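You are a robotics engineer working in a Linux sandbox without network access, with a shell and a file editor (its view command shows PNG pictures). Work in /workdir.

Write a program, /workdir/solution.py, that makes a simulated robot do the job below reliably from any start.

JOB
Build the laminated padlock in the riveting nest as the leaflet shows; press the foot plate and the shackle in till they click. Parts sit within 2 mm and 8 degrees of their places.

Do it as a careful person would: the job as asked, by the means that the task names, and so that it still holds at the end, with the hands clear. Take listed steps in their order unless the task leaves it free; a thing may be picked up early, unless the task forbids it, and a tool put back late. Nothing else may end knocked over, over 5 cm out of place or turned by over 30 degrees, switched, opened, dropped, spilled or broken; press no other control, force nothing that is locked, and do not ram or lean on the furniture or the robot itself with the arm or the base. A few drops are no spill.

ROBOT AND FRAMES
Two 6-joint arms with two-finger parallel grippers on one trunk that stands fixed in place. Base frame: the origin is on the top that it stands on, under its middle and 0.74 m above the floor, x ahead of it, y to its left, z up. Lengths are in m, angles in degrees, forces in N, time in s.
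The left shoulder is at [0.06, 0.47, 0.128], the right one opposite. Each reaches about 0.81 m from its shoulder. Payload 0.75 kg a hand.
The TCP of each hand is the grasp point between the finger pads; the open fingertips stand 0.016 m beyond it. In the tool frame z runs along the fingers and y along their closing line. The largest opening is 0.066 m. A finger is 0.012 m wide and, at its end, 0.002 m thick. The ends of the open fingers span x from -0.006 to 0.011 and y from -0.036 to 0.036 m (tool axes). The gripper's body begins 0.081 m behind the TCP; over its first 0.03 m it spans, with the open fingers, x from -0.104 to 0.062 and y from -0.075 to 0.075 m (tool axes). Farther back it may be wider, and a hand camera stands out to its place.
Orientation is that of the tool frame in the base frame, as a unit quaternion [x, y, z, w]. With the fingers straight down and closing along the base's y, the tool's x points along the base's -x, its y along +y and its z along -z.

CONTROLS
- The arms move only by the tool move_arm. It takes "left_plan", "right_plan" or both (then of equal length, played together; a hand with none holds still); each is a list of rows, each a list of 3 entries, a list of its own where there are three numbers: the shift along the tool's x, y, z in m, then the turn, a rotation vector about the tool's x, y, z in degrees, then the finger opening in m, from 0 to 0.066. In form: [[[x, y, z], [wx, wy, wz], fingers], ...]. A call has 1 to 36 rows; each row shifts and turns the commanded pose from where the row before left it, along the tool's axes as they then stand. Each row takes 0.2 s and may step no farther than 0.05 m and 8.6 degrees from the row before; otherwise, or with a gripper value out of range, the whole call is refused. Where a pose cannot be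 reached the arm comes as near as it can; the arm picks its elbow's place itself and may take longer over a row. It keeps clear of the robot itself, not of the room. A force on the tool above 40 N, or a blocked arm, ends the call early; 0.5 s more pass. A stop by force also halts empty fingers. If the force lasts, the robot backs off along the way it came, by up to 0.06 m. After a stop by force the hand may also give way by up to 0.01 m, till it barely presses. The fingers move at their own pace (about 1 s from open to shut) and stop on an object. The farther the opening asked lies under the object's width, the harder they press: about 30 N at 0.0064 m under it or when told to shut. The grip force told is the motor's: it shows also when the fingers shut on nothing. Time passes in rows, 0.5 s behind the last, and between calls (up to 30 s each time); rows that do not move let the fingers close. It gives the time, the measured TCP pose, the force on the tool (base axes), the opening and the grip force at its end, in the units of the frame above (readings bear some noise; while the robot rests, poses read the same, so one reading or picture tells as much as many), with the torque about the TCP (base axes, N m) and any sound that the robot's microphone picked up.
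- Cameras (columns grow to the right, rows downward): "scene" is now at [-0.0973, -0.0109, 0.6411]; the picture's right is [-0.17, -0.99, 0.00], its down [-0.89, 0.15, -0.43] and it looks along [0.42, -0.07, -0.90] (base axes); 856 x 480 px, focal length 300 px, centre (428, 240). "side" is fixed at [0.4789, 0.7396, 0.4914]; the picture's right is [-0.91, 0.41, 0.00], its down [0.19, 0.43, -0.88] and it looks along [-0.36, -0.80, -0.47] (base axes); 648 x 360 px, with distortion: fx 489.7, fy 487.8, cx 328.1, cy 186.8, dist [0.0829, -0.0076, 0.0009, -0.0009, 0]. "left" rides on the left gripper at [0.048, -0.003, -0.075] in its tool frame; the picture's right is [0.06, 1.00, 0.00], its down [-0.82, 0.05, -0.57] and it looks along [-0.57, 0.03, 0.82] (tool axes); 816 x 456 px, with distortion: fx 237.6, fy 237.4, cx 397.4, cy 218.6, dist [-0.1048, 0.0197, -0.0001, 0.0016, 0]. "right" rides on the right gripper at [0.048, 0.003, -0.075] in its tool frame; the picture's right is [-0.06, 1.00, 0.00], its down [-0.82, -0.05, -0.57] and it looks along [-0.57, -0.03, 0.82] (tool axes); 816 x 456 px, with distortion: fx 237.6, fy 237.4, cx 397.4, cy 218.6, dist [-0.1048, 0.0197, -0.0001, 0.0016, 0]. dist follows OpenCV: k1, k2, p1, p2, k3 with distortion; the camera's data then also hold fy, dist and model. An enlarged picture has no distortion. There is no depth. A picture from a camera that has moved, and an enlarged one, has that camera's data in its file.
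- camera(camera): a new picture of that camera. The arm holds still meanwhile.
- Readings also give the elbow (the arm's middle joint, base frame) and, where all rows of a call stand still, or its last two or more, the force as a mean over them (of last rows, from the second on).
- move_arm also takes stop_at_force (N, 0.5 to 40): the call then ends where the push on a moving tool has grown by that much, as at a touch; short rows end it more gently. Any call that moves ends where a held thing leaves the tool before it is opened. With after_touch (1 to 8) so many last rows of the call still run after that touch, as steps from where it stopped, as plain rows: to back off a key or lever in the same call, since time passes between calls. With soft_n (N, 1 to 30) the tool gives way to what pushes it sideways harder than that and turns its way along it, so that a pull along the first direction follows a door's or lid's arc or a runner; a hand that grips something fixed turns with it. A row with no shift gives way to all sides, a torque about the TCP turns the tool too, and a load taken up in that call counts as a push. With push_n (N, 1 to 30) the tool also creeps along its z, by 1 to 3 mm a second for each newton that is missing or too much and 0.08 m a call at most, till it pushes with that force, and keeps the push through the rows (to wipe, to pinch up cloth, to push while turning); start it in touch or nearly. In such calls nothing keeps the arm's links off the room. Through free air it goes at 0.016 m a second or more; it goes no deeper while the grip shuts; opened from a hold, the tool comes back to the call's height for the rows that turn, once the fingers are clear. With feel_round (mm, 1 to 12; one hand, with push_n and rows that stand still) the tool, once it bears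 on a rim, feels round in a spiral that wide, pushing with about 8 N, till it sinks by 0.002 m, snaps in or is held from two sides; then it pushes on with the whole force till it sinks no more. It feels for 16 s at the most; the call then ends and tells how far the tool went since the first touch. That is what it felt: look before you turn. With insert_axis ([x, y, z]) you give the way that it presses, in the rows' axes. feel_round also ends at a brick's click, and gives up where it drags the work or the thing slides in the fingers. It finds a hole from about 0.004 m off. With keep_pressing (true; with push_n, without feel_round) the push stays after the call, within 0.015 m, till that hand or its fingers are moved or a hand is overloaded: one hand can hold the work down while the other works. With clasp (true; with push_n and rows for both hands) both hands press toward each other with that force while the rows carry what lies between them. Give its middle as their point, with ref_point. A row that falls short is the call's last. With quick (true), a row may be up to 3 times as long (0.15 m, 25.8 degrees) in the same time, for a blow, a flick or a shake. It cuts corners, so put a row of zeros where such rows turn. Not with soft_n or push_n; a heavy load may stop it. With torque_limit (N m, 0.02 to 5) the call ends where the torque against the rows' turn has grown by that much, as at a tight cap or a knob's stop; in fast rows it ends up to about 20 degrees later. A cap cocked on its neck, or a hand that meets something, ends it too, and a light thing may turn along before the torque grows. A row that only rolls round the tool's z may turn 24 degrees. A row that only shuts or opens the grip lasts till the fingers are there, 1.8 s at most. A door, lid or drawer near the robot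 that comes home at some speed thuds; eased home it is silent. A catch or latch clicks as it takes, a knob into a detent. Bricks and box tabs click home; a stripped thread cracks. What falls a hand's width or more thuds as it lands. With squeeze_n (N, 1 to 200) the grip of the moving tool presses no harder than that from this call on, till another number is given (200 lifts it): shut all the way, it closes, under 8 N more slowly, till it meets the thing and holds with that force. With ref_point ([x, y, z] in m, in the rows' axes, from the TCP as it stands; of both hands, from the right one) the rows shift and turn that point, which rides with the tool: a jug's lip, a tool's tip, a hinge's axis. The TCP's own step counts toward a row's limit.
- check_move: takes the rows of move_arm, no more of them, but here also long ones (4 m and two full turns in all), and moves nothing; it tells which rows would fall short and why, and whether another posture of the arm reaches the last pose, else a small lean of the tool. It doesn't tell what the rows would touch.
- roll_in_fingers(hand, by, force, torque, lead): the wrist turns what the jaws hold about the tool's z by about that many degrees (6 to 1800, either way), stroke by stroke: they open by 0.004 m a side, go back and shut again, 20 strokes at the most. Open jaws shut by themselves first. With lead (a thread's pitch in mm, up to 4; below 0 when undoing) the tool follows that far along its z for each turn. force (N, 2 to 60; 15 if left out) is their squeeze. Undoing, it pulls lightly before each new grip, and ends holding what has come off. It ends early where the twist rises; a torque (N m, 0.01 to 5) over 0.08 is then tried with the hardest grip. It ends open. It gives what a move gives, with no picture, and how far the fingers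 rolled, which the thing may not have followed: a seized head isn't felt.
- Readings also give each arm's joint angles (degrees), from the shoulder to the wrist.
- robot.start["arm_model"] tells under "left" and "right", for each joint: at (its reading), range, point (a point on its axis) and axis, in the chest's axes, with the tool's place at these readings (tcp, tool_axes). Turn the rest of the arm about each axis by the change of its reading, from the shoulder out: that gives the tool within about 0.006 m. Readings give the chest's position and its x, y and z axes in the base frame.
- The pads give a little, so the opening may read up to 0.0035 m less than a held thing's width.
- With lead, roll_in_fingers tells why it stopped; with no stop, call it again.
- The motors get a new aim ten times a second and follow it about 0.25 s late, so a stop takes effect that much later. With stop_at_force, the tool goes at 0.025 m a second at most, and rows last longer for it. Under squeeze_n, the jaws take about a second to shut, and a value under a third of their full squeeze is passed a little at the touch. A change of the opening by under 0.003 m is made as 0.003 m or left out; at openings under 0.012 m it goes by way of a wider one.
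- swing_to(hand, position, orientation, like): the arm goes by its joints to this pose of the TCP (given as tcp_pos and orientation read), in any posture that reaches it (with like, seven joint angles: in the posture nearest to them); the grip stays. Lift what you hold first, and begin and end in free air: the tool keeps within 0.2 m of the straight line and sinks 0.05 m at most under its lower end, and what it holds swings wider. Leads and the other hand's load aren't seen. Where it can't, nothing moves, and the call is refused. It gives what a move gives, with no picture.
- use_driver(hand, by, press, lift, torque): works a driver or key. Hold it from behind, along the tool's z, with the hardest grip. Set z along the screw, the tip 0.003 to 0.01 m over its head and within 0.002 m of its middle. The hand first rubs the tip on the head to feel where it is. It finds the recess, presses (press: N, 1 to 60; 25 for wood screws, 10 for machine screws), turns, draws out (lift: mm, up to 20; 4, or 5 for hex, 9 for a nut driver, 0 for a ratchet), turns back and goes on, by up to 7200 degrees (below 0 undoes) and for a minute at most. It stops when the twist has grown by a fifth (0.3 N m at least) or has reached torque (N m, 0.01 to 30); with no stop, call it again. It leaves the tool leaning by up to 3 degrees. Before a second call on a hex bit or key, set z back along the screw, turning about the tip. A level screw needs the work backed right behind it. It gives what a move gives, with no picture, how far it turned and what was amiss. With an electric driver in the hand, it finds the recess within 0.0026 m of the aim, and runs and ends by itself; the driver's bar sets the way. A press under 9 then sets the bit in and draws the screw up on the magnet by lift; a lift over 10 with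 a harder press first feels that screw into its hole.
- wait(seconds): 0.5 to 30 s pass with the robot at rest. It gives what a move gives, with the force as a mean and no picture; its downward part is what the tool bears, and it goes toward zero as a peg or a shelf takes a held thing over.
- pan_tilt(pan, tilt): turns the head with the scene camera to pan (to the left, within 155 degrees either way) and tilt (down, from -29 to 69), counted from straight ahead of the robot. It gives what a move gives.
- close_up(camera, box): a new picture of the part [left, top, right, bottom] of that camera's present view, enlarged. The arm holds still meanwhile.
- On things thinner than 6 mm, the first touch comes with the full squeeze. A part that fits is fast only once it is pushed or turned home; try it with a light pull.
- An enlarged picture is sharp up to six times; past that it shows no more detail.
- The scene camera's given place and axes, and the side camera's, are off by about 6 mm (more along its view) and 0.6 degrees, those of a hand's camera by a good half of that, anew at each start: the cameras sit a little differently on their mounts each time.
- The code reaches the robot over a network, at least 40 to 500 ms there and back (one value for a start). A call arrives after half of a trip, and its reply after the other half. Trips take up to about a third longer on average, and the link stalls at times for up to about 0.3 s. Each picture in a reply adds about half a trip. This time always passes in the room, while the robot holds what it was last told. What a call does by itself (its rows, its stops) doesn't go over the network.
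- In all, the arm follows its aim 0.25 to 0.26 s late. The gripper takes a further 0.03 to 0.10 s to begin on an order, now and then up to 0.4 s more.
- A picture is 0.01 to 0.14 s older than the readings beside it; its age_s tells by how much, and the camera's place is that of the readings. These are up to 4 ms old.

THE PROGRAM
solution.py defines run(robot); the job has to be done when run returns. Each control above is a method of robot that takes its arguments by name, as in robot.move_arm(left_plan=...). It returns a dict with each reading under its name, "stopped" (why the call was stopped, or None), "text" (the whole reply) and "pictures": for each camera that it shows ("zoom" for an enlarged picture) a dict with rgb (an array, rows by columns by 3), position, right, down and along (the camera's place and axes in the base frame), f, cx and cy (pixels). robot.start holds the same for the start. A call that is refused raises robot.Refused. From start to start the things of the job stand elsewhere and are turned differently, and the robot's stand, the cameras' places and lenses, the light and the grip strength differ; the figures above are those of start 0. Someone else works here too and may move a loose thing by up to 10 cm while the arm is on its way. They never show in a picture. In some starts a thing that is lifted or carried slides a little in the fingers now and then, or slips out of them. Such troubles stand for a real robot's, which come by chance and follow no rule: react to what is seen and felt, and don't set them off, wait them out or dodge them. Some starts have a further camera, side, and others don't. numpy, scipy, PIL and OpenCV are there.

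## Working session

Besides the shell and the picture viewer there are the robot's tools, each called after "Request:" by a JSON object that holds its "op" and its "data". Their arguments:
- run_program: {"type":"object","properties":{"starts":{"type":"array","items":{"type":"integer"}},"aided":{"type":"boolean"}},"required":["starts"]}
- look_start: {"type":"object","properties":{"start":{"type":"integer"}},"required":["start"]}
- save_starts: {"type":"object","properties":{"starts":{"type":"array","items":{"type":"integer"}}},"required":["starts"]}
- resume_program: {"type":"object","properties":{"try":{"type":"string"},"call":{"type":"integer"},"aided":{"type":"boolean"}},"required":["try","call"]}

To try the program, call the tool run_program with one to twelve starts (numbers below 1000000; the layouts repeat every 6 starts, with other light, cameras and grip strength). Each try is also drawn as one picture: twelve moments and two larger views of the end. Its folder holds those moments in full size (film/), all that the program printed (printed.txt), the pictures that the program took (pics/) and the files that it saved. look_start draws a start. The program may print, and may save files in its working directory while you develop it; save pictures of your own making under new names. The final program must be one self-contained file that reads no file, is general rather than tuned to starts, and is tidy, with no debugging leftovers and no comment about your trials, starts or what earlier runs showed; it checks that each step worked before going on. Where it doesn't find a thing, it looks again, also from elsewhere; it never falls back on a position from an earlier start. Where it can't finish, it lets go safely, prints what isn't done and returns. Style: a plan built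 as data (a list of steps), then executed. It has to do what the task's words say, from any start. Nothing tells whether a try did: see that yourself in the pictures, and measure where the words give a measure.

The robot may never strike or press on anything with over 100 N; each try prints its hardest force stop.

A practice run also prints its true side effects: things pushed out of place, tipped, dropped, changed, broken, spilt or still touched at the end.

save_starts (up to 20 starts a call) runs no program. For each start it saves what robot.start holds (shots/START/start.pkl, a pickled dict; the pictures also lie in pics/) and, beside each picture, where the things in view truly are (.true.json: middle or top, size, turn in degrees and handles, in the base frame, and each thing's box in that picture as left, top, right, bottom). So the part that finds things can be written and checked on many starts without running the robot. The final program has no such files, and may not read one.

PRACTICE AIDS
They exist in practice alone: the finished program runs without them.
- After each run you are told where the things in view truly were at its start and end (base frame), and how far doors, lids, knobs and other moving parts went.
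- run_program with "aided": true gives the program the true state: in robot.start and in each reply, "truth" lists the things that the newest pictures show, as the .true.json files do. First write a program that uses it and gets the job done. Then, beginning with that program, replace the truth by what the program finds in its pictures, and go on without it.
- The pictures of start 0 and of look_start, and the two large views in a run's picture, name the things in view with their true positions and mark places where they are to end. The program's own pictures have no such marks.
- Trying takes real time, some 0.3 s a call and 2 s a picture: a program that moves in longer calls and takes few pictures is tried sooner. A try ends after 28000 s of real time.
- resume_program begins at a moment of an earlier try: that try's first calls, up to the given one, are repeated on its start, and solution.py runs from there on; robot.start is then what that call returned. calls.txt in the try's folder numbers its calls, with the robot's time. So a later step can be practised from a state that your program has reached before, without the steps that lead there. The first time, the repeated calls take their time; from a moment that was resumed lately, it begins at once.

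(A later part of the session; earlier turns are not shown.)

```bash
cd /workdir && cat > tr.sh <<'EOF'
#!/bin/bash
# usage: tr.sh run from to [extra exclusion regex]
grep -vE "hunt [a-z]|  above|view_nest|sight [a-z]|measure_load [a-z]${4:+|$4}" /workdir/runs/$1/trace.txt | awk -v a=$2 -v b=$3 '$1>=a && $1<=b' | sed -e 's/array(//g; s/np\.//g; s/  */ /g' | cut -c1-140
EOF
chmod +x tr.sh; ./tr.sh 036_start1 30 110; echo ...; ./tr.sh 036_start1 252 400 confirm
```

```text
30 calibrate nest 0.89 [-1.1 0.2 0.1 -0. 0. -0. ]
30 calibrate [[-0.4, 0.1, 0.3, 0.7, -0.5, -3.2, 0.3, 0.2, 0.2, 0.1, -0.2, -0.1, 2.7, 3.1, 1.4]), [ 0.4, -0.2, -0.3, -0.2, -2.7, -1.6, 0.7, 0
30 DRILL core
35 sight ('core', '0.84', [ 93.1, 153.9, 0.7]), False_)
35 TAKE left core [ 93.1 153.9 0.7] r317 roll-4 lean0 side0 rel0 w 19 True doubt 0 room 36
39 sight ('core', '0.82', [ 92.9, 154.4, 1.4]), False_)
46 land [ 0.3 -0.3 -0.2]
52 HEARD thud
53 DROP core [158.5 104.4 130. ] 35.99984144812526
53 SETBACK dropped
64 confirm 0.75+0.48 [179.3 127.7 15.3] tilt 90
64 confirm 0.75+0.51 [179.5 127.9 16.2] tilt 89
64 confirm 0.72+0.47 [179.1 127.9 15.5] tilt 90
64 confirm 0.71+0.35 [182.2 119.6 12.9] tilt 91
64 confirm 0.71+0.49 [186.7 142.1 13. ] tilt 90
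64 confirm 0.76+0.51 [186.5 141.3 6. ] tilt 80
64 confirm 0.76+0.49 [181.9 143.3 14.3] tilt 78
64 confirm 0.76+0.51 [187.5 141.5 2.4] tilt 75
64 confirm 0.73+0.54 [184.5 139.4 6.9] tilt 79
64 confirm 0.69+0.51 [188.1 129.4 14.4] tilt 95
66 confirm 0.75+0.47 [183.9 124.4 -0.6] tilt 86
66 confirm 0.75+0.45 [184.2 124.1 -0.7] tilt 87
66 confirm 0.72+0.45 [183.8 124.4 -0.9] tilt 86
66 confirm 0.71+0.42 [185.2 119.6 4.6] tilt 91
66 confirm 0.71+0.46 [186.5 141.1 0.5] tilt 96
66 confirm 0.59+0.41 [173.2 123.2 21.6] tilt 67
66 confirm 0.58+0.45 [177.7 123.5 9.1] tilt 71
66 confirm 0.57+0.49 [167.2 114.8 29.9] tilt 77
66 confirm 0.57+0.49 [168.9 114.2 21. ] tilt 69
66 confirm 0.76+0.39 [191.2 144. -2. ] tilt 75
66 confirm 0.76+0.39 [187.4 138.9 14.3] tilt 77
66 confirm 0.76+0.39 [185.2 139.3 2.5] tilt 75
66 confirm 0.73+0.44 [192.6 142.5 10.7] tilt 77
66 confirm 0.69+0.52 [188.1 125.8 15.1] tilt 92
68 confirm 0.75+0.66 [177.5 125.5 -1.9] tilt 92
68 confirm 0.75+0.70 [176.3 126. -1.5] tilt 92
68 confirm 0.72+0.64 [177.9 125.4 -2. ] tilt 92
68 confirm 0.71+0.62 [183.6 125.6 21.4] tilt 93
68 confirm 0.71+0.55 [183.3 141.3 -1.5] tilt 90
68 confirm 0.74+0.54 [188.8 129.5 9.8] tilt 75
68 confirm 0.71+0.68 [177. 123.6 14.6] tilt 90
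68 confirm 0.68+0.65 [183.9 141.3 12.7] tilt 92
68 confirm 0.68+0.61 [181.5 142.1 13.4] tilt 92
68 confirm 0.68+0.62 [182.8 139.3 18.5] tilt 93
68 confirm 0.76+0.55 [183.2 139.6 -2.4] tilt 76
68 confirm 0.76+0.54 [185.5 138.3 1.9] tilt 81
68 confirm 0.76+0.59 [183. 139.8 -2.5] tilt 75
68 confirm 0.73+0.61 [181.8 140.3 -2.5] tilt 76
68 confirm 0.69+0.48 [194.6 127.9 14.5] tilt 96
68 confirm 0.74+0.40 [189.1 127.6 6.9] tilt 77
68 confirm 0.71+0.53 [179.5 127. 14.6] tilt 93
68 confirm 0.68+0.47 [185.4 142.9 14.5] tilt 89
68 confirm 0.68+0.47 [186.3 142.7 14.9] tilt 88
68 confirm 0.68+0.41 [188.7 145.6 31.1] tilt 87
68 confirm 0.74+0.49 [193.2 130.2 2.4] tilt 76
68 confirm 0.71+0.38 [178.8 124.5 14.5] tilt 91
68 confirm 0.68+0.40 [183.1 138.1 13.7] tilt 87
68 confirm 0.68+0.42 [188.2 140.9 22.9] tilt 87
68 confirm 0.68+0.37 [192.5 142.3 15.1] tilt 89
68 hunt ('core', [176.3, 126. , -1.5]), 'tilt 92')
68 TAKE left core [176.3 126. -1.5] r355 roll-42 lean36 side-5 rel54 w 19 False doubt 6 room 5
72 sight ('core', '0.32', [176.3, 126. , -1.5]), True)
73 SETBACK it can't be made out from close by
84 confirm 0.73+0.45 [179.8 119.9 -8.3] tilt 95
84 confirm 0.76+0.43 [179.6 119.8 -0.8] tilt 99
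84 confirm 0.75+0.47 [177.5 122.3 -4.3] tilt 95
84 confirm 0.72+0.41 [180.5 117.9 7.3] tilt 96
84 confirm 0.72+0.45 [179.5 128.3 13.8] tilt 93
84 confirm 0.71+0.44 [179.2 128.3 13.6] tilt 94
84 confirm 0.38+0.77 [184.2 121.8 -1.3] tilt 96
84 confirm 0.78+0.51 [185.1 141.8 8. ] tilt 66
84 confirm 0.78+0.51 [184.9 141.8 7.8] tilt 66
84 confirm 0.77+0.50 [184.8 142. 8.1] tilt 66
84 confirm 0.76+0.47 [184. 146.2 18.5] tilt 68
84 confirm 0.76+0.46 [189.9 142.2 4. ] tilt 70
86 confirm 0.73+0.40 [183. 122.8 -1. ] tilt 95
86 confirm 0.76+0.45 [185.3 125.7 -0.3] tilt 93
86 confirm 0.75+0.47 [184.4 126.1 -3.8] tilt 96
86 confirm 0.72+0.45 [183.5 124.8 2.8] tilt 95
86 confirm 0.72+0.45 [184.6 126.5 -4.6] tilt 95
86 confirm 0.71+0.39 [183.7 123. -2.5] tilt 94
86 confirm 0.44+0.77 [184.1 121.8 -1.2] tilt 95
86 confirm 0.73+0.54 [183. 121.7 5.4] tilt 80
86 confirm 0.73+0.51 [183.7 121.3 0.7] tilt 79
86 confirm 0.72+0.44 [180.8 122.9 8.8] tilt 79
86 confirm 0.72+0.51 [182.9 121.7 1.5] tilt 79
86 confirm 0.71+0.49 [185.3 120.6 1.2] tilt 80
86 confirm 0.78+0.40 [182.8 138.1 3.9] tilt 69
86 confirm 0.78+0.41 [183.1 138. 3.8] tilt 69
86 confirm 0.77+0.41 [181.6 138.4 4.5] tilt 70
86 confirm 0.76+0.36 [189.5 144.3 3. ] tilt 69
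86 confirm 0.76+0.35 [189.2 144.6 4. ] tilt 70
86 confirm 0.73+0.39 [177.2 125.1 1.9] tilt 78
86 confirm 0.73+0.48 [179.6 123.2 0.1] tilt 78
86 confirm 0.72+0.40 [181.2 120. 11.9] tilt 74
86 confirm 0.72+0.50 [179.7 123.7 1.4] tilt 78
86 confirm 0.71+0.40 [176.8 122.7 12.9] tilt 76
88 confirm 0.73+0.67 [178.1 125.4 8.3] tilt 101
88 confirm 0.76+0.69 [180.9 127.1 7.2] tilt 101
88 confirm 0.75+0.71 [179.5 127.2 5.4] tilt 102
88 confirm 0.72+0.70 [181.7 124.8 11.2] tilt 102
88 confirm 0.72+0.66 [179.9 127. 4.9] tilt 101
88 confirm 0.71+0.71 [178.7 125.5 9.9] tilt 102
88 confirm 0.55+0.75 [182.7 122.7 2.9] tilt 95
88 confirm 0.75+0.57 [187.3 141.3 -0.9] tilt 82
88 confirm 0.74+0.58 [187. 141.4 -0.7] tilt 82
88 confirm 0.73+0.59 [187.6 141.2 -1.3] tilt 83
88 confirm 0.72+0.59 [189.6 139.1 -1.9] tilt 75
88 confirm 0.71+0.57 [189.5 140.4 -0.8] tilt 81
88 confirm 0.78+0.50 [184.4 138.7 3.8] tilt 66
88 confirm 0.78+0.49 [187.3 144.2 11.6] tilt 75
88 confirm 0.77+0.59 [185.5 139.2 7.5] tilt 66
88 confirm 0.76+0.72 [186.6 140.1 6.7] tilt 76
88 confirm 0.76+0.65 [185.4 139.8 4.1] tilt 75
88 confirm 0.75+0.71 [186.3 145.4 12.2] tilt 70
88 confirm 0.74+0.66 [189.8 144.2 12. ] tilt 70
88 confirm 0.73+0.70 [186.2 145.4 12.2] tilt 70
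88 confirm 0.72+0.63 [188.9 145.3 14.1] tilt 70
88 confirm 0.71+0.63 [188.8 145.7 14.9] tilt 70
88 confirm 0.44+0.60 [175.8 127.5 -0.7] tilt 96
88 confirm 0.73+0.41 [182.2 124.4 1.4] tilt 77
88 confirm 0.73+0.44 [178.3 125.6 0.1] tilt 75
88 confirm 0.72+0.43 [181.1 123.2 8.2] tilt 75
88 confirm 0.72+0.44 [178.8 125.5 1.4] tilt 75
88 confirm 0.71+0.41 [180.7 125.3 0.8] tilt 77
88 confirm 0.75+0.41 [185.6 141.3 7.7] tilt 77
88 confirm 0.74+0.41 [180.8 138.4 11.3] tilt 78
88 confirm 0.73+0.41 [185.6 141.2 7.2] tilt 80
88 confirm 0.72+0.45 [186.2 141.3 5.7] tilt 79
88 confirm 0.71+0.44 [186. 141.2 6.7] tilt 79
88 hunt ('core', [186.6, 140.1, 6.7]), 'tilt 76')
88 TAKE left core [186.6 140.1 6.7] r360 roll123 lean41 side-13 rel33 w 14 False doubt 6 room 11
88 SETBACK a joint would pass its stop
93 confirm 0.50+0.79 [186.8 143.6 8.4] tilt 73
93 confirm 0.75+0.52 [184.5 130.5 24.6] tilt 94
93 confirm 0.73+0.35 [178.4 127.5 29.1] tilt 95
93 confirm 0.73+0.52 [181.5 126.7 30.4] tilt 95
93 confirm 0.73+0.36 [182.6 145. 10.9] tilt 90
93 confirm 0.72+0.34 [183.5 121.8 19.1] tilt 94
93 confirm 0.78+0.43 [191.2 141.9 0. ] tilt 72
93 confirm 0.80+0.42 [191. 141.9 1.9] tilt 72
93 confirm 0.80+0.43 [190.4 142.2 2. ] tilt 72
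93 confirm 0.79+0.47 [185.3 142.2 6.9] tilt 75
93 confirm 0.78+0.52 [182.2 143.2 18.4] tilt 71
93 confirm 0.78+0.51 [181.8 143.3 18.7] tilt 71
95 confirm 0.75+0.47 [180. 120.5 12.3] tilt 91
95 confirm 0.73+0.32 [173.9 121.7 25.7] tilt 93
95 confirm 0.73+0.42 [178.9 120. 13.8] tilt 93
95 confirm 0.73+0.41 [182.9 141.5 15. ] tilt 89
95 confirm 0.72+0.42 [180.3 119.2 14.8] tilt 93
95 confirm 0.65+0.46 [186.4 120.7 -7.3] tilt 74
95 confirm 0.65+0.52 [185.8 120.8 -6.8] tilt 75
95 confirm 0.62+0.46 [183.2 124.2 -1. ] tilt 77
95 confirm 0.59+0.43 [173.4 124.1 26. ] tilt 70
95 confirm 0.57+0.48 [184.1 123. -4.9] tilt 68
95 confirm 0.78+0.39 [188.4 143.1 0.6] tilt 73
95 confirm 0.80+0.36 [188.1 143.8 10.1] tilt 74
95 confirm 0.80+0.35 [190.4 145.5 2. ] tilt 73
95 confirm 0.79+0.35 [190.3 145.5 2.5] tilt 73
95 confirm 0.78+0.41 [184.1 138.8 1.4] tilt 73
95 confirm 0.78+0.40 [184. 138.6 1.8] tilt 73
95 confirm 0.42+0.79 [186.8 143.5 8.3] tilt 73
95 confirm 0.65+0.38 [179.9 126.3 4.5] tilt 73
95 confirm 0.65+0.45 [180.4 123.1 -2.8] tilt 74
95 confirm 0.62+0.40 [183.9 126.7 8. ] tilt 72
95 confirm 0.57+0.47 [179.7 122.6 -4.8] tilt 76
97 confirm 0.50+0.74 [185.2 143.1 2. ] tilt 80
97 confirm 0.75+0.54 [184.1 125.1 16.9] tilt 96
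97 confirm 0.73+0.56 [183.3 125.4 17.2] tilt 96
97 confirm 0.73+0.56 [182. 126. 17.9] tilt 96
97 confirm 0.73+0.66 [186.4 140.4 5.4] tilt 82
97 confirm 0.72+0.58 [183.8 125.5 18.5] tilt 97
97 confirm 0.73+0.55 [182.8 139.3 13.9] tilt 84
97 confirm 0.78+0.52 [178.9 123.3 11.6] tilt 96
97 confirm 0.75+0.56 [183.1 139.3 13.3] tilt 85
97 confirm 0.72+0.47 [190.7 129.2 5.6] tilt 73
97 confirm 0.72+0.56 [187.8 137.4 0.1] tilt 78
97 confirm 0.72+0.54 [182.1 122.3 2.4] tilt 102
97 confirm 0.78+0.72 [184.8 140.6 3.9] tilt 79
97 confirm 0.80+0.59 [185.5 139.1 5.7] tilt 69
97 confirm 0.80+0.59 [185.8 139.1 5.9] tilt 70
97 confirm 0.79+0.63 [185. 140.1 2.3] tilt 78
97 confirm 0.78+0.63 [187.3 143.6 8.6] tilt 78
97 confirm 0.78+0.62 [187.4 143.7 9.1] tilt 78
97 confirm 0.73+0.79 [186.9 144.2 10.3] tilt 73
97 confirm 0.78+0.62 [180.1 128.2 16.1] tilt 99
97 confirm 0.75+0.73 [186.6 144. 9.3] tilt 73
97 confirm 0.72+0.40 [190.3 129.5 -2.3] tilt 75
97 confirm 0.72+0.65 [189.1 144.1 12.1] tilt 73
97 confirm 0.72+0.54 [179.5 127.8 14.8] tilt 99
97 confirm 0.42+0.74 [185. 143.1 1.9] tilt 80
97 confirm 0.65+0.47 [177. 126.1 -2.7] tilt 73
97 confirm 0.65+0.47 [179.2 126. 1.4] tilt 73
97 confirm 0.62+0.43 [181.3 126.4 7. ] tilt 73
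97 confirm 0.57+0.48 [178.8 126.4 2.5] tilt 73
97 confirm 0.73+0.43 [192.3 142.3 -1.9] tilt 82
97 confirm 0.78+0.39 [182.7 123.6 2.7] tilt 100
97 confirm 0.75+0.46 [190. 143.5 -2.4] tilt 82
97 confirm 0.72+0.48 [191.3 129. 5.9] tilt 72
97 confirm 0.72+0.51 [190. 141.5 -4.2] tilt 80
97 confirm 0.72+0.47 [183.1 123. -2. ] tilt 100
97 hunt ('core', [186.9, 144.2, 10.3]), 'tilt 73')
97 TAKE left core [186.9 144.2 10.3] r356 roll-75 lean-27 side26 rel34 w 14 False doubt 4 room 7
97 SETBACK a joint would pass its stop
102 confirm 0.42+0.80 [186.4 144.3 10.8] tilt 71
102 confirm 0.75+0.49 [183.2 130.1 22.4] tilt 95
102 confirm 0.74+0.38 [181.2 127.2 31. ] tilt 96
102 confirm 0.72+0.47 [180. 132. 24.4] tilt 95
102 confirm 0.72+0.57 [181.8 130.6 22.7] tilt 96
102 confirm 0.67+0.37 [181.4 145.8 11.7] tilt 91
102 confirm 0.80+0.47 [182.5 143.5 14.3] tilt 74
102 confirm 0.80+0.48 [185.3 142. 6.7] tilt 72
102 confirm 0.78+0.53 [183.3 142.7 14.9] tilt 70
102 confirm 0.78+0.52 [183.1 142.8 15.1] tilt 70
102 confirm 0.77+0.48 [185.4 141.8 6.5] tilt 71
102 confirm 0.76+0.48 [184.1 143. 11.4] tilt 74
104 confirm 0.75+0.46 [179. 119.9 14.4] tilt 94
104 confirm 0.74+0.36 [176.5 123.4 13.8] tilt 92
104 confirm 0.72+0.40 [177.9 119.4 17.5] tilt 93
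104 confirm 0.72+0.42 [177.9 120.4 14.1] tilt 93
104 confirm 0.67+0.41 [183.4 142.4 15.5] tilt 94
104 confirm 0.75+0.30 [158. 130.6 46.9] tilt 74
104 confirm 0.73+0.43 [165.5 136.3 31.7] tilt 77
104 confirm 0.71+0.52 [185.5 120.9 -5.8] tilt 75
104 confirm 0.70+0.50 [181.6 124.8 1.5] tilt 78
104 confirm 0.67+0.50 [184.3 121.2 -4. ] tilt 76
104 confirm 0.80+0.36 [187.9 143.3 10.7] tilt 73
104 confirm 0.80+0.36 [191.1 144.8 2.7] tilt 73
104 confirm 0.78+0.39 [182.1 137.4 6. ] tilt 71
104 confirm 0.78+0.41 [182.2 138.8 2.5] tilt 71
104 confirm 0.77+0.35 [188.9 144.2 6.4] tilt 72
104 confirm 0.76+0.39 [188.4 143.2 10.6] tilt 72
104 confirm 0.36+0.80 [186.4 144.3 10.8] tilt 71
104 confirm 0.71+0.44 [179.9 123.3 -1.3] tilt 75
104 confirm 0.70+0.40 [178.6 126.7 7. ] tilt 76
104 confirm 0.67+0.49 [179.6 123.7 -0. ] tilt 76
106 confirm 0.42+0.74 [185.7 140.1 5.5] tilt 78
106 confirm 0.75+0.55 [184.7 124.9 18.3] tilt 97
106 confirm 0.74+0.51 [182.9 125.6 18.5] tilt 98
106 confirm 0.72+0.48 [179.5 126.7 17.5] tilt 96
106 confirm 0.72+0.63 [184.7 124.9 18.2] tilt 98
106 confirm 0.67+0.46 [190.4 141.7 15.8] tilt 89
106 confirm 0.65+0.55 [182.3 138.9 14.4] tilt 78
106 confirm 0.77+0.53 [183.4 141. 5.4] tilt 80
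106 confirm 0.75+0.53 [180.4 123.2 7.4] tilt 101
106 confirm 0.75+0.53 [183.5 140.9 5.5] tilt 81
106 confirm 0.73+0.54 [183.7 121.6 -0.6] tilt 102
106 confirm 0.72+0.52 [189.8 138.9 -2.8] tilt 76
106 confirm 0.80+0.73 [185.9 140.2 6. ] tilt 78
106 confirm 0.80+0.70 [184.7 139.9 2.9] tilt 78
106 confirm 0.78+0.60 [187.8 143.3 9.3] tilt 77
106 confirm 0.78+0.61 [183.7 138.6 2.6] tilt 67
106 confirm 0.77+0.67 [184.8 139.7 2.8] tilt 77
106 confirm 0.76+0.68 [186.2 139.4 3.1] tilt 78
106 confirm 0.65+0.78 [186.4 144.2 10.4] tilt 72
106 confirm 0.77+0.75 [186.5 145. 12.6] tilt 72
106 confirm 0.75+0.56 [179.3 128.5 16.9] tilt 100
106 confirm 0.75+0.74 [186.5 144.9 12.6] tilt 72
106 confirm 0.73+0.47 [182.9 125.2 12.1] tilt 100
106 confirm 0.72+0.64 [188.8 144.3 12.8] tilt 72
106 confirm 0.36+0.76 [185.3 142.5 2. ] tilt 79
106 confirm 0.71+0.45 [179.8 125.5 2.5] tilt 74
106 confirm 0.70+0.46 [179.2 125.8 2.2] tilt 73
106 confirm 0.67+0.46 [178.4 125.6 0.1] tilt 73
106 confirm 0.65+0.42 [185.7 141.1 9.1] tilt 77
106 confirm 0.77+0.48 [189.4 142.7 -2.1] tilt 80
106 confirm 0.75+0.37 [181.2 119.8 8.6] tilt 104
106 confirm 0.75+0.49 [189.4 142.8 -2.1] tilt 81
106 confirm 0.73+0.46 [182.7 123.5 -1. ] tilt 101
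106 confirm 0.72+0.48 [189.4 141.1 -3.7] tilt 80
106 hunt ('core', [185.9, 140.2, 6. ]), 'tilt 78')
106 TAKE left core [185.9 140.2 6. ] r360 roll101 lean31 side-27 rel34 w 14 False doubt 4 room 8
106 SETBACK a joint would pass its stop
...
252 RESULT core FAILED
252 DRILL shackle plate
255 sight ('shackle plate', '0.84', [ 201.7, -103.6, 18.3]), False_)
255 TAKE right shackle plate [ 201.7 -103.6 18.3] r392 roll-67 lean0 side0 rel0 w 32 True doubt 0 room 7
259 sight ('shackle plate', '0.79', [ 202.4, -103.4, 19.2]), False_)
264 land [-0.3 0.2 0.4]
270 HEARD thud
271 DROP shackle plate [ 180. -238. 130.] 32.21810506865398
271 SETBACK dropped
286 hunt ('shackle plate', [ 106.6, -292.2, 20.2]), 'tilt 58')
286 TAKE right shackle plate [ 106.6 -292.2 20.2] r183 roll13 lean7 side-29 rel44 w 64 False doubt 12 room 6
290 sight ('shackle plate', '0.31', [ 106.6, -292.2, 20.2]), True)
291 SETBACK it can't be made out from close by
302 hunt ('shackle plate', [ 80.6, -253. , 8.3]), 'tilt 0')
302 TAKE right shackle plate [ 80.6 -253. 8.3] r217 roll-60 lean0 side0 rel0 w 32 True doubt 0 room -1
306 sight ('shackle plate', '0.68', [ 77.7, -257.4, 16.7]), True)
309 land [ 0.4 -0.4 -0.2]
313 SETBACK a joint would pass its stop
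316 land [ 0.3 0.5 -0.3]
320 put_aside ([ 280. , -160. , 0.3]), 'tilt 0')
335 survey nest(108,6,89) buer(310,133,96) late(204,-163,5) bote(21,-142,22) bote(47,-197,27) fote(154,253,87) late(210,-223,3) shle(3,246,1
338 sight ('shackle plate', '0.84', [196.6, -41.4, 18.3]), False_)
338 TAKE right shackle plate [196.6 -41.4 18.3] r449 roll-64 lean0 side0 rel0 w 32 True doubt 0 room 7
342 sight ('shackle plate', '0.79', [197.7, -41.8, 19.1]), False_)
345 land [-0.3 -0.2 0.1]
349 SETBACK a joint would pass its stop
352 land [0.9 0.1 0.3]
356 put_aside ([ 140. , -220. , 0.9]), 'tilt 0')
371 survey nest(108,6,89) buer(310,133,96) late(204,-163,5) bote(21,-142,22) fote(154,253,87) bote(47,-197,27) shle(3,246,110) late(210,-223
374 sight ('shackle plate', '0.83', [ 138.7, -220.2, -1.1]), False_)
374 TAKE right shackle plate [ 138.7 -220.2 -1.1] r261 roll-42 lean0 side0 rel0 w 32 True doubt 0 room 10
378 sight ('shackle plate', '0.79', [ 140.3, -219.9, 0.2]), False_)
385 land [-0.1 0.2 0.3]
389 SETBACK a joint would pass its stop
392 land [-0. -0.9 0.3]
396 put_aside ([ 280. , -240. , 0.3]), 'tilt 0')
```

```bash
cd /workdir && X="confirm|survey|HEARD"; ./tr.sh 036_start3 120 309 "$X"; echo; ./tr.sh 036_start3 435 470 "$X"; echo S4;  ./tr.sh 036_start4 135 215 "$X"; echo S5; grep -A8 "DRILL bumper" runs/036_start5/trace.txt | cut -c1-130;  echo S0; ./tr.sh 036_start0 750 800 "$X"
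```

```text
123 DROP latch plate [251. 122.7 130. ] 13.71228862802305
123 SETBACK dropped
134 hunt ('latch plate', [266.3, 131.1, 0.9]), 'tilt 0')
134 TAKE left latch plate [266.3 131.1 0.9] r396 roll73 lean22 side0 rel21 w 64 False doubt 12 room 5
138 sight ('latch plate', '0.92', [266.4, 129.3, 1.4]), True)
147 land [-0.2 0.3 0.6]
150 holding NO 0.0
153 SETBACK the fingers didn't close on it
164 hunt ('latch plate', [269.4, 126. , 1.2]), 'tilt 0')
164 TAKE left latch plate [269.4 126. 1.2] r402 roll-16 lean0 side0 rel0 w 32 True doubt 0 room -2
168 sight ('latch plate', '0.82', [269.4, 124.4, 1.1]), True)
177 land [-1.8 -0.5 8.5]
177 SETBACK the fingers don't get down beside it
188 hunt ('latch plate', [269.2, 125.5, 1.1]), 'tilt 0')
188 TAKE left latch plate [269.2 125.5 1.1] r403 roll163 lean0 side0 rel0 w 32 True doubt 0 room -2
192 sight ('latch plate', '0.79', [269.1, 125. , 0.9]), True)
201 land [2.6 0.4 8.6]
201 SETBACK the fingers don't get down beside it
212 hunt ('latch plate', [269.4, 125.6, 1. ]), 'tilt 0')
212 TAKE left latch plate [269.4 125.6 1. ] r403 roll73 lean33 side0 rel32 w 64 False doubt 12 room 5
216 sight ('latch plate', '0.93', [269.6, 124.3, 1.6]), True)
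225 land [-0. 0.4 0.8]
228 holding NO 0.0
231 SETBACK the fingers didn't close on it
242 hunt ('latch plate', [269.2, 125.8, 0.9]), 'tilt 0')
242 TAKE left latch plate [269.2 125.8 0.9] r402 roll-106 lean-33 side0 rel32 w 64 False doubt 12 room 5
246 sight ('latch plate', '0.87', [268.7, 124.1, 0.9]), True)
249 land [ 0.7 -0.4 0.2]
257 land [-0.6 -0.3 -0.7]
261 put_aside ([200. , 320. , 0.3]), 'tilt 0')
265 sight ('latch plate', '0.84', [199.8, 320.8, 0.1]), False_)
265 TAKE left latch plate [199.8 320.8 0.1] r204 roll76 lean0 side0 rel0 w 32 True doubt 0 room 17
269 sight ('latch plate', '0.79', [199.6, 321.3, -0.2]), False_)
272 land [ 0.2 -0.2 0.1]
277 STOPPED stopped (left hand): the held thing left the tool; the commanded pose is now the measured one
278 SETBACK it slipped out of the fingers
289 hunt ('latch plate', [200. , 318.8, -0.6]), 'tilt 0')
289 TAKE left latch plate [200. 318.8 -0.6] r206 roll-108 lean0 side0 rel0 w 32 True doubt 0 room 17
293 sight ('latch plate', '0.84', [198.8, 317.3, -0.1]), True)
296 land [ 0.5 -0.2 -0.1]
302 measure_load ([-0.8, 0. , -1.6, -0.1, -0.2, 0.1]), 30.8)
305 land [-0.1 -0.2 -0.1]
309 put_aside ([200. , 320. , 0.3]), 'tilt 0')
309 RESULT latch plate ok
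309 DRILL dog

441 DROP shackle [ 172.2 -174.7 130. ] 28.008998487570086
441 SETBACK dropped
456 hunt ('shackle', [ 254.7, -108.9, 71.7]), 'tilt 88')
456 SETBACK it is out of reach
468 hunt ('shackle', [234.8, -62.4, 14.9]), 'tilt 91')
468 SETBACK it is out of reach
S4
136 DROP bore plate [ 186.2 -260.2 130. ] 20.10851189463039
136 SETBACK dropped
147 hunt ('bore plate', [ 141.3, -225.3, 37.3]), 'tilt 59')
147 TAKE right bore plate [ 141.3 -225.3 37.3] r257 roll-60 lean-9 side34 rel33 w 32 False doubt 2 room 43
151 sight ('bore plate', '0.23', [ 141.3, -225.3, 37.3]), True)
152 SETBACK it can't be made out from close by
167 hunt ('bore plate', [ 133.3, -208.9, 21.5]), 'tilt 75')
167 TAKE right bore plate [ 133.3 -208.9 21.5] r274 roll27 lean17 side35 rel44 w 32 False doubt 6 room 9
171 sight ('bore plate', '0.25', [ 133.3, -208.9, 21.5]), True)
172 SETBACK it can't be made out from close by
185 hunt ('bore plate', [ 129.8, -213.9, 15.2]), 'tilt 89')
185 TAKE right bore plate [ 129.8 -213.9 15.2] r265 roll-14 lean-34 side0 rel54 w 64 False doubt 12 room 18
189 sight ('bore plate', '0.80', [ 128.8, -213.5, 16.1]), True)
192 land [-0. 0.5 -0.2]
204 land [-0.2 0. 0.1]
208 put_aside ([ 140. , -160. , 4.3]), 'tilt 2')
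212 sight ('bore plate', '0.91', [ 58.8, -261.5, 18. ]), False_)
212 TAKE right bore plate [ 58.8 -261.5 18. ] r208 roll-59 lean0 side0 rel0 w 32 True doubt 0 room 7
S5
253 DRILL bumper
258   sight bumper 0.42 [ 0.1 -0.3  1.2 -0.   0.6 -0.5]
258   sight bumper 0.95 [ 0.2 -0.4 -0.2 -0.2 -0.3 -0.5]
258   sight ('bumper', '0.95', array([298.9,  84.8,  -0.2]), np.False_)
258 TAKE left bumper [298.9  84.8  -0.2] r453 roll-5 lean0 side0 rel0 w 37 True doubt 0 room 60
262   sight bumper 0.06 [ 0.6 -0.1 -0.5 -0.  -0.  -0. ]
262   sight bumper 0.07 [ 0.4  0.2  0.1 -0.   0.1  0.1]
262   sight bumper 0.08 [ 0.3  0.9  0.2 -0.1 -0.   0.3]
262   sight bumper 0.07 [ 0.4  1.   0.1 -0.   0.  -0.5]
S0
752 DROP foot plate [202.4 208.9 130. ] 39.13702016325065
752 SETBACK dropped
767 hunt ('foot plate', [158.6, 164.6, 29. ]), 'tilt 88')
767 TAKE left foot plate [158.6 164.6 29. ] r327 roll113 lean33 side4 rel54 w 54.5 False doubt 4 room 16
771 sight ('foot plate', '0.50', [158.6, 164.6, 29. ]), True)
772 SETBACK it can't be made out from close by
783 hunt ('foot plate', [159.2, 163.3, 16.2]), 'tilt 94')
783 TAKE left foot plate [159.2 163.3 16.2] r330 roll112 lean28 side1 rel66 w 54.5 False doubt 4 room 20
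787 sight ('foot plate', '0.82', [159.8, 164.3, 16.9]), True)
790 land [ 0.7 -0. 0.1]
797 land [-0.7 -0.6 -0.8]
```

```bash
cd /workdir && ls && wc -l src/*.py && cat src/a_geom.py src/b_shapes.py
```

```text
mk.sh
old
pics
runs
shots
solution.py
src
start0
tr.sh
w
  136 src/a_geom.py
  186 src/b_shapes.py
  192 src/c_vision.py
  251 src/d_arm.py
  725 src/e_job.py
 1490 total
"""Builds the laminated padlock in the riveting nest.

Lengths are in mm and angles in degrees. A pose is a 4 x 4 matrix. A part's frame lies in
the middle of its underside, with z up and x along the lock. A hand's frame lies between
its fingertips, with z up the fingers, x toward its camera and y along the closing line.
"""
from collections import Counter
from contextlib import suppress
from dataclasses import dataclass
from functools import cached_property
from itertools import product

import cv2
import numpy as np
from scipy.spatial import ConvexHull
from scipy.spatial.transform import Rotation


# ---------------------------------------------------------------- geometry

def frame(place=(0, 0, 0), turn=(0, 0, 0)):
    """The pose with this place and this rotation vector."""
    pose = np.eye(4)
    pose[:3, :3] = cv2.Rodrigues(np.radians(np.array(turn, float)))[0]
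    pose[:3, 3] = place
    return pose


def upright(x=0.0, y=0.0, z=0.0, yaw=0.0):
    return frame((x, y, z), (0, 0, yaw))


def from_axes(axes, place):
    pose = frame(place)
    pose[:3, :3] = Rotation.from_matrix(axes).as_matrix()
    return pose


def inverse(pose):
    return np.linalg.inv(pose)


def carry(pose, points):
    return np.asarray(points, float) @ pose[:3, :3].T + pose[:3, 3]


def twist(pose):
    """Place and rotation vector of a pose, as six numbers."""
    return np.r_[pose[:3, 3], Rotation.from_matrix(pose[:3, :3]).as_rotvec(degrees=True)]


def gap(pose, goal):
    """Shift and turn from one pose to another, in the axes that both are given in."""
    return np.r_[goal[:3, 3] - pose[:3, 3], twist(goal @ inverse(pose))[3:]]


def yaw_of(pose):
    return np.degrees(np.arctan2(pose[1, 0], pose[0, 0]))


def tilt_of(pose):
    return np.degrees(np.arccos(np.clip(pose[2, 2], -1, 1)))


def levelled(pose, z=None):
    return upright(pose[0, 3], pose[1, 3], pose[2, 3] if z is None else z, yaw_of(pose))


def raised(pose, by):
    return upright(z=by) @ pose


def lowest(pose, points):
    return carry(pose, points)[:, 2].min()


def at_height(pose, eye, z):
    """The pose moved along the line of sight to another height."""
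    return frame((pose[:3, 3] - eye) * (z - pose[2, 3]) / (pose[2, 3] - eye[2])) @ pose


def facing(pose, yaw):
    """The pose or its half turn, whichever is nearer to a yaw. Every part is the same both ways."""
    return pose @ upright(yaw=180) if abs(wrap(yaw_of(pose) - yaw)) > 90 else pose


def wrap(angle, period=360):
    return (angle + period / 2) % period - period / 2


def unit(vectors):
    return vectors / (np.linalg.norm(vectors, axis=-1, keepdims=True) + 1e-12)


def corners(low, high):
    return np.array([(x, y, z) for x in (low[0], high[0]) for y in (low[1], high[1])
                     for z in (low[2], high[2])], float)


def slab(a, b, z):
    """Points all over a level rectangle with half sides a and b."""
    return np.array([(x, y, z) for x in np.linspace(-a, a, int(a / 2) + 2) for y in np.linspace(-b, b, int(b / 2) + 2)])


def block(a, b, low, high):
    """Points all over the top of a block, and its lower corners."""
    return np.vstack([slab(a, b, high), corners((-a, -b, low), (a, b, low))])


def column(x, y, *tiers):
    """Points round an upright stack of cylinders, each given by its radius and its heights."""
    return np.array([(x + r * np.cos(a), y + r * np.sin(a), z) for r, low, high in tiers
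                     for z in np.arange(low, high + 1, 15) for a in np.arange(0, 2 * np.pi, 6 / r)])


def hull(points):
    """The faces of the convex solid with these corners."""
    return ConvexHull(points).equations


def outside(points, faces):
    """Roughly how far points lie outside a solid."""
    return (points @ faces[:, :3].T + faces[:, 3]).max(axis=1)


def hidden(points, hulls):
    """Which points lie behind one of these solids, seen from the origin."""
    out = np.zeros(len(points), bool)
    for faces in hulls:
        rate = 1e-12 - points @ faces[:, :3].T
        cross = 1 - faces[:, 3] / rate
        enter = np.where(rate < 0, cross, 0).max(axis=1)
        out |= enter < np.where(rate > 0, cross, 1).min(axis=1)
    return out


# ---------------------------------------------------------------- what the things look like
# An edge sample is a row: point (3), direction (3), normal of the face that has to look at
# the camera (3), radius (1; not zero for the outline of a round bar along that direction).

def outline(a, b, r=0.0, x=0.0, y=0.0, step=1.0):
    """Points and directions round a rounded rectangle with half sides a and b."""
    arc = np.linspace(0, np.pi / 2, 16)
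    ring = np.vstack([np.c_[x + sx * (a - r) + r * np.cos(arc + k * np.pi / 2),
                            y + sy * (b - r) + r * np.sin(arc + k * np.pi / 2)]
                      for k, (sx, sy) in enumerate([(1, 1), (-1, 1), (-1, -1), (1, -1)])])
    legs = np.roll(ring, -1, axis=0) - ring
    run = np.r_[0, np.cumsum(np.linalg.norm(legs, axis=1))]
    count = 4 * max(3, round(run[-1] / step / 4))
    at = (np.arange(count) + 0.5) * run[-1] / count
    leg = np.searchsorted(run, at) - 1
    along = unit(legs[leg])
    return ring[leg] + along * (at - run[leg])[:, None], along


def depth_in(points, a, b, r=0.0, x=0.0, y=0.0):
    over = np.abs(points - (x, y)) - (a - r, b - r)
    return r - np.linalg.norm(np.maximum(over, 0), axis=1) - np.minimum(over.max(axis=1), 0)


def rim(z, *boxes, step=1.0, out=0.0, up=1.0):
    """The level edge round the union of rounded rectangles, on a face that looks out and up by so much."""
    rows = []
    for box in boxes:
        points, along = outline(*box, step=step)
        free = np.all([depth_in(points, *other) < 0.01 for other in boxes], axis=0)
        flat = np.zeros(len(points))
        normal = np.c_[out * along[:, 1], -out * along[:, 0], flat + up]
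        rows.append(np.c_[points, flat + z, along, flat, normal, flat][free])
    return np.vstack(rows)


def prism(low, high, *boxes, step):
    """The level edges of a block, for an eye above it or somewhat below."""
    return np.vstack([rim(z, *boxes, step=step, out=out, up=up)
                      for z, out, up in ((high, 0, 1), (high, 0.4, -0.9), (low, 1, 0), (low, -0.4, -0.9))])


def disc(r, x=0.0, y=0.0):
    return r, r, r, x, y


def bar(path, r, normal=(0, 0, 0)):
    """Both outlines of a round bar; with a normal, of the quarter that faces that way."""
    along = unit(np.gradient(path, axis=0))
    return np.vstack([np.c_[path, along, np.tile(np.r_[normal, side * r], (len(path), 1))]
                      for side in (1, -1)])


def uprights(a, b, r, low, high, step=1.0, quarter=True):
    """Upright bars in the four corners of a rounded rectangle."""
    z = np.arange(low + step / 2, high, step)
    return np.vstack([bar(np.c_[0 * z + sx * (a - r), 0 * z + sy * (b - r), z], r,
                          quarter * unit(np.array([sx, sy, 0.0])))
                      for sx in (1, -1) for sy in (1, -1)])


@dataclass
class Shape:
    size: tuple         # length along the lock, width, height
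    level: float        # height of its plainest face
    colour: str
    spots: list         # points that show its colour
    edges: np.ndarray

    @property
    def large(self):
        return self.size[0] > 30

    @cached_property
    def skin(self):
        """Points all over it."""
        a, b, _ = self.size
        return np.vstack([self.edges[:, :3], block(a / 2 - 2, b / 2 - 2, 0, self.level)])

    def box(self, margin=0.0):
        a, b, h = self.size
        return corners((-a / 2 - margin, -b / 2 - margin, 0), (a / 2 + margin, b / 2 + margin, h))

    def seen_from(self, eye):
        """Points and directions of the edges that face an eye."""
        points, along, normal, radius = np.split(self.edges, [3, 6, 9], axis=1)
        sight = unit(eye - points)
        across = unit(np.cross(along, sight))
        facing = np.where(radius[:, 0] == 0, (normal * sight).sum(axis=1) > 0.15,
                          (normal * across * np.sign(radius)).sum(axis=1)
                          >= 0.7 * np.linalg.norm(normal, axis=1))
        return (points + radius * across)[facing], along[facing]


def mirrored(*points):
    return [(sx * x, sy * y, z) for x, y, z in points for sx in (1, -1) for sy in (1, -1)]


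BLANK = (32, 16, 8)
RIVETS = [(x, y) for x in (25, -25) for y in (10, -10)]
BORE = [disc(7.4), (2.5, 10)]
POCKETS = [(7, 5.2), (20, 3.9), (4.2, 7.2, 0, 10.4), (4.2, 7.2, 0, -10.4), disc(5.1, 20), disc(5.1, -20)]
LEG_HOLES = [disc(5.1, 20), disc(5.1, -20)]


def plate(colour, cutouts):
    return Shape((64, 32, 4), 4, colour, mirrored((8, 13, 4), (17, 11, 4), (28.5, 3, 4)), np.vstack(
        [rim(4, BLANK, step=1.5), rim(4, *cutouts), rim(4, *[disc(2.57, *at) for at in RIVETS])]))


def rivets(low):
    return np.vstack([rim(43.4, *[disc(1.15, *at) for at in RIVETS]),
                      uprights(27.25, 12.25, 2.25, low, 41, step=3, quarter=False)])


class Bow(Shape):
    """The shackle: a bent round bar from some height up, with plain edges about it."""

    def __init__(self, size, level, colour, spots, edges, low, r=4.75, bend=47.5):
        super().__init__(size, level, colour, spots, edges)
        arc, leg = np.radians(np.arange(2, 180, 4)), np.arange(low, bend, 3.0)
        self.r, self.path = r, np.vstack([np.c_[0 * leg + 20, 0 * leg, leg],
                                          np.c_[20 * np.cos(arc), 0 * arc, bend + 20 * np.sin(arc)],
                                          np.c_[0 * leg - 20, 0 * leg, leg][::-1]])
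        outward = np.cross((0, -1, 0), -unit(np.gradient(self.path, axis=0)))
        around = np.radians(np.arange(0, 360, 4))[:, None, None]
        self.normals = np.cos(around) * outward + np.sin(around) * np.array([0, 1, 0])
        self.skin = np.vstack([edges[:, :3], *(self.path + r * self.normals[::11])])

    def seen_from(self, eye):
        skin = self.path + self.r * self.normals
        sight = unit(eye - skin)
        grazed = np.abs((sight * self.normals).sum(axis=2)) < 0.035
        points, along = (np.vstack(pair) for pair in zip(
            super().seen_from(eye), (skin[grazed], np.cross(self.normals, sight)[grazed])))
        passes = np.linalg.norm(np.cross(self.path - points[:, None], unit(eye - points)[:, None]), axis=2)
        free = passes.min(axis=1) > self.r - 0.15
        return points[free], along[free]


CORE = [disc(6.9), (2, 9.5)]
SHAPES = {
    "nest": Shape((122, 74, 19), 19, "dark", mirrored((20, 22.5, 19), (38.5, 10, 19)), np.vstack(
        [rim(19, (41, 25), step=2), rim(19, (36, 20), step=2),
         rim(18.7, *[disc(5.5, x, y) for x in (52, -52) for y in (27, -27)], step=2)])),
    "bumper": Shape((69, 37, 12), 12, "blue", mirrored((15, 4, 2.5), (20, 17.4, 12)), np.vstack(
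        [rim(12, (34.5, 18.5, 10.5), step=1.5), rim(12, (32.55, 16.55, 8.6), step=1.5), rim(2.5, disc(7))])),
    "foot plate": Shape((64, 32, 43.4), 4, "grey", mirrored((4, 4, 4), (12, 10, 4), (18, 3, 4)),
                        np.vstack([rim(4, BLANK), rim(0, BLANK, up=-1), rivets(7)])),
    "bore plate": plate("grey", BORE),
    "latch plate": plate("gold", POCKETS),
    "shackle plate": plate("dark", LEG_HOLES),
    "core": Shape((14, 19, 21), 16, "gold", mirrored((1, 4, 13), (4, 3, 13)), np.vstack(
        [prism(0.8, 15.7, *CORE, step=0.6), uprights(2, 9.5, 0.05, 1, 15, step=0.8),
         prism(16, 20, (3.75, 1.5), step=0.8), uprights(3.75, 1.5, 0.05, 16, 20, step=0.6)])),
    "cam": Shape((12, 10, 11), 11, "red", mirrored((2, 3.2, 9), (4.5, 1, 9)), np.vstack(
        [prism(0.1, 10.9, (5.9, 4.9, 1.9), step=0.5), rim(11, (4, 1.75), step=0.5),
         uprights(6, 5, 2, 1, 10, step=0.6)])),
    "dog": Shape((8, 14, 11), 11, "orange", mirrored((2, 2, 9), (2, 5, 9)), np.vstack(
        [prism(0.2, 10.8, (3.8, 6.8, 0.5), step=0.5), uprights(4, 7, 0.7, 1, 10, step=0.6)])),
    "shackle": Bow((50, 10, 72), 50, "any", [(0, 0, 72)], rim(3.3, disc(4.75, 20), disc(4.75, -20), step=0.4), 10),
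    "stand": Bow((110, 50, 72), 18, "wood", mirrored((42, 15, 18), (5, 18, 18)), rim(18, (55, 25), step=1.5), 19),
}


def finger(opening, side, margin=0.0):
    """Corners of one finger in the hand's frame."""
    inner = opening / 2 - 0.15
    return np.array([(x + np.sign(x) * margin, side * (inner + y), z)
                     for z, xs, ys in ((-margin, (-5, 5), (-margin, 1.7 + margin)),
                                       (60, (-26.6, 16.4), (6 - margin, 28.7 + margin)))
                     for x in xs for y in ys])


def fingers(opening):
    """The edges of both fingers that their camera sees against the background."""
    rows = []
    for side in (1, -1):
        c = finger(opening, side)
        for start, end, share, count in ((c[0], c[2], 1, 14), (c[0], c[4], 0.45, 24), (c[3], c[7], 0.4, 24)):
            points = start + np.linspace(0.1, 0.9, count)[:, None] * share * (end - start)
            rows.append(np.c_[points, np.tile(np.r_[unit(end - start), 0, 0, 1, 0], (count, 1))])
    spots = [(0, side * (opening / 2 + 3), 12) for side in (1, -1)]
    return Shape((24, opening + 20, 20), 0, "dark", spots, np.vstack(rows))
```

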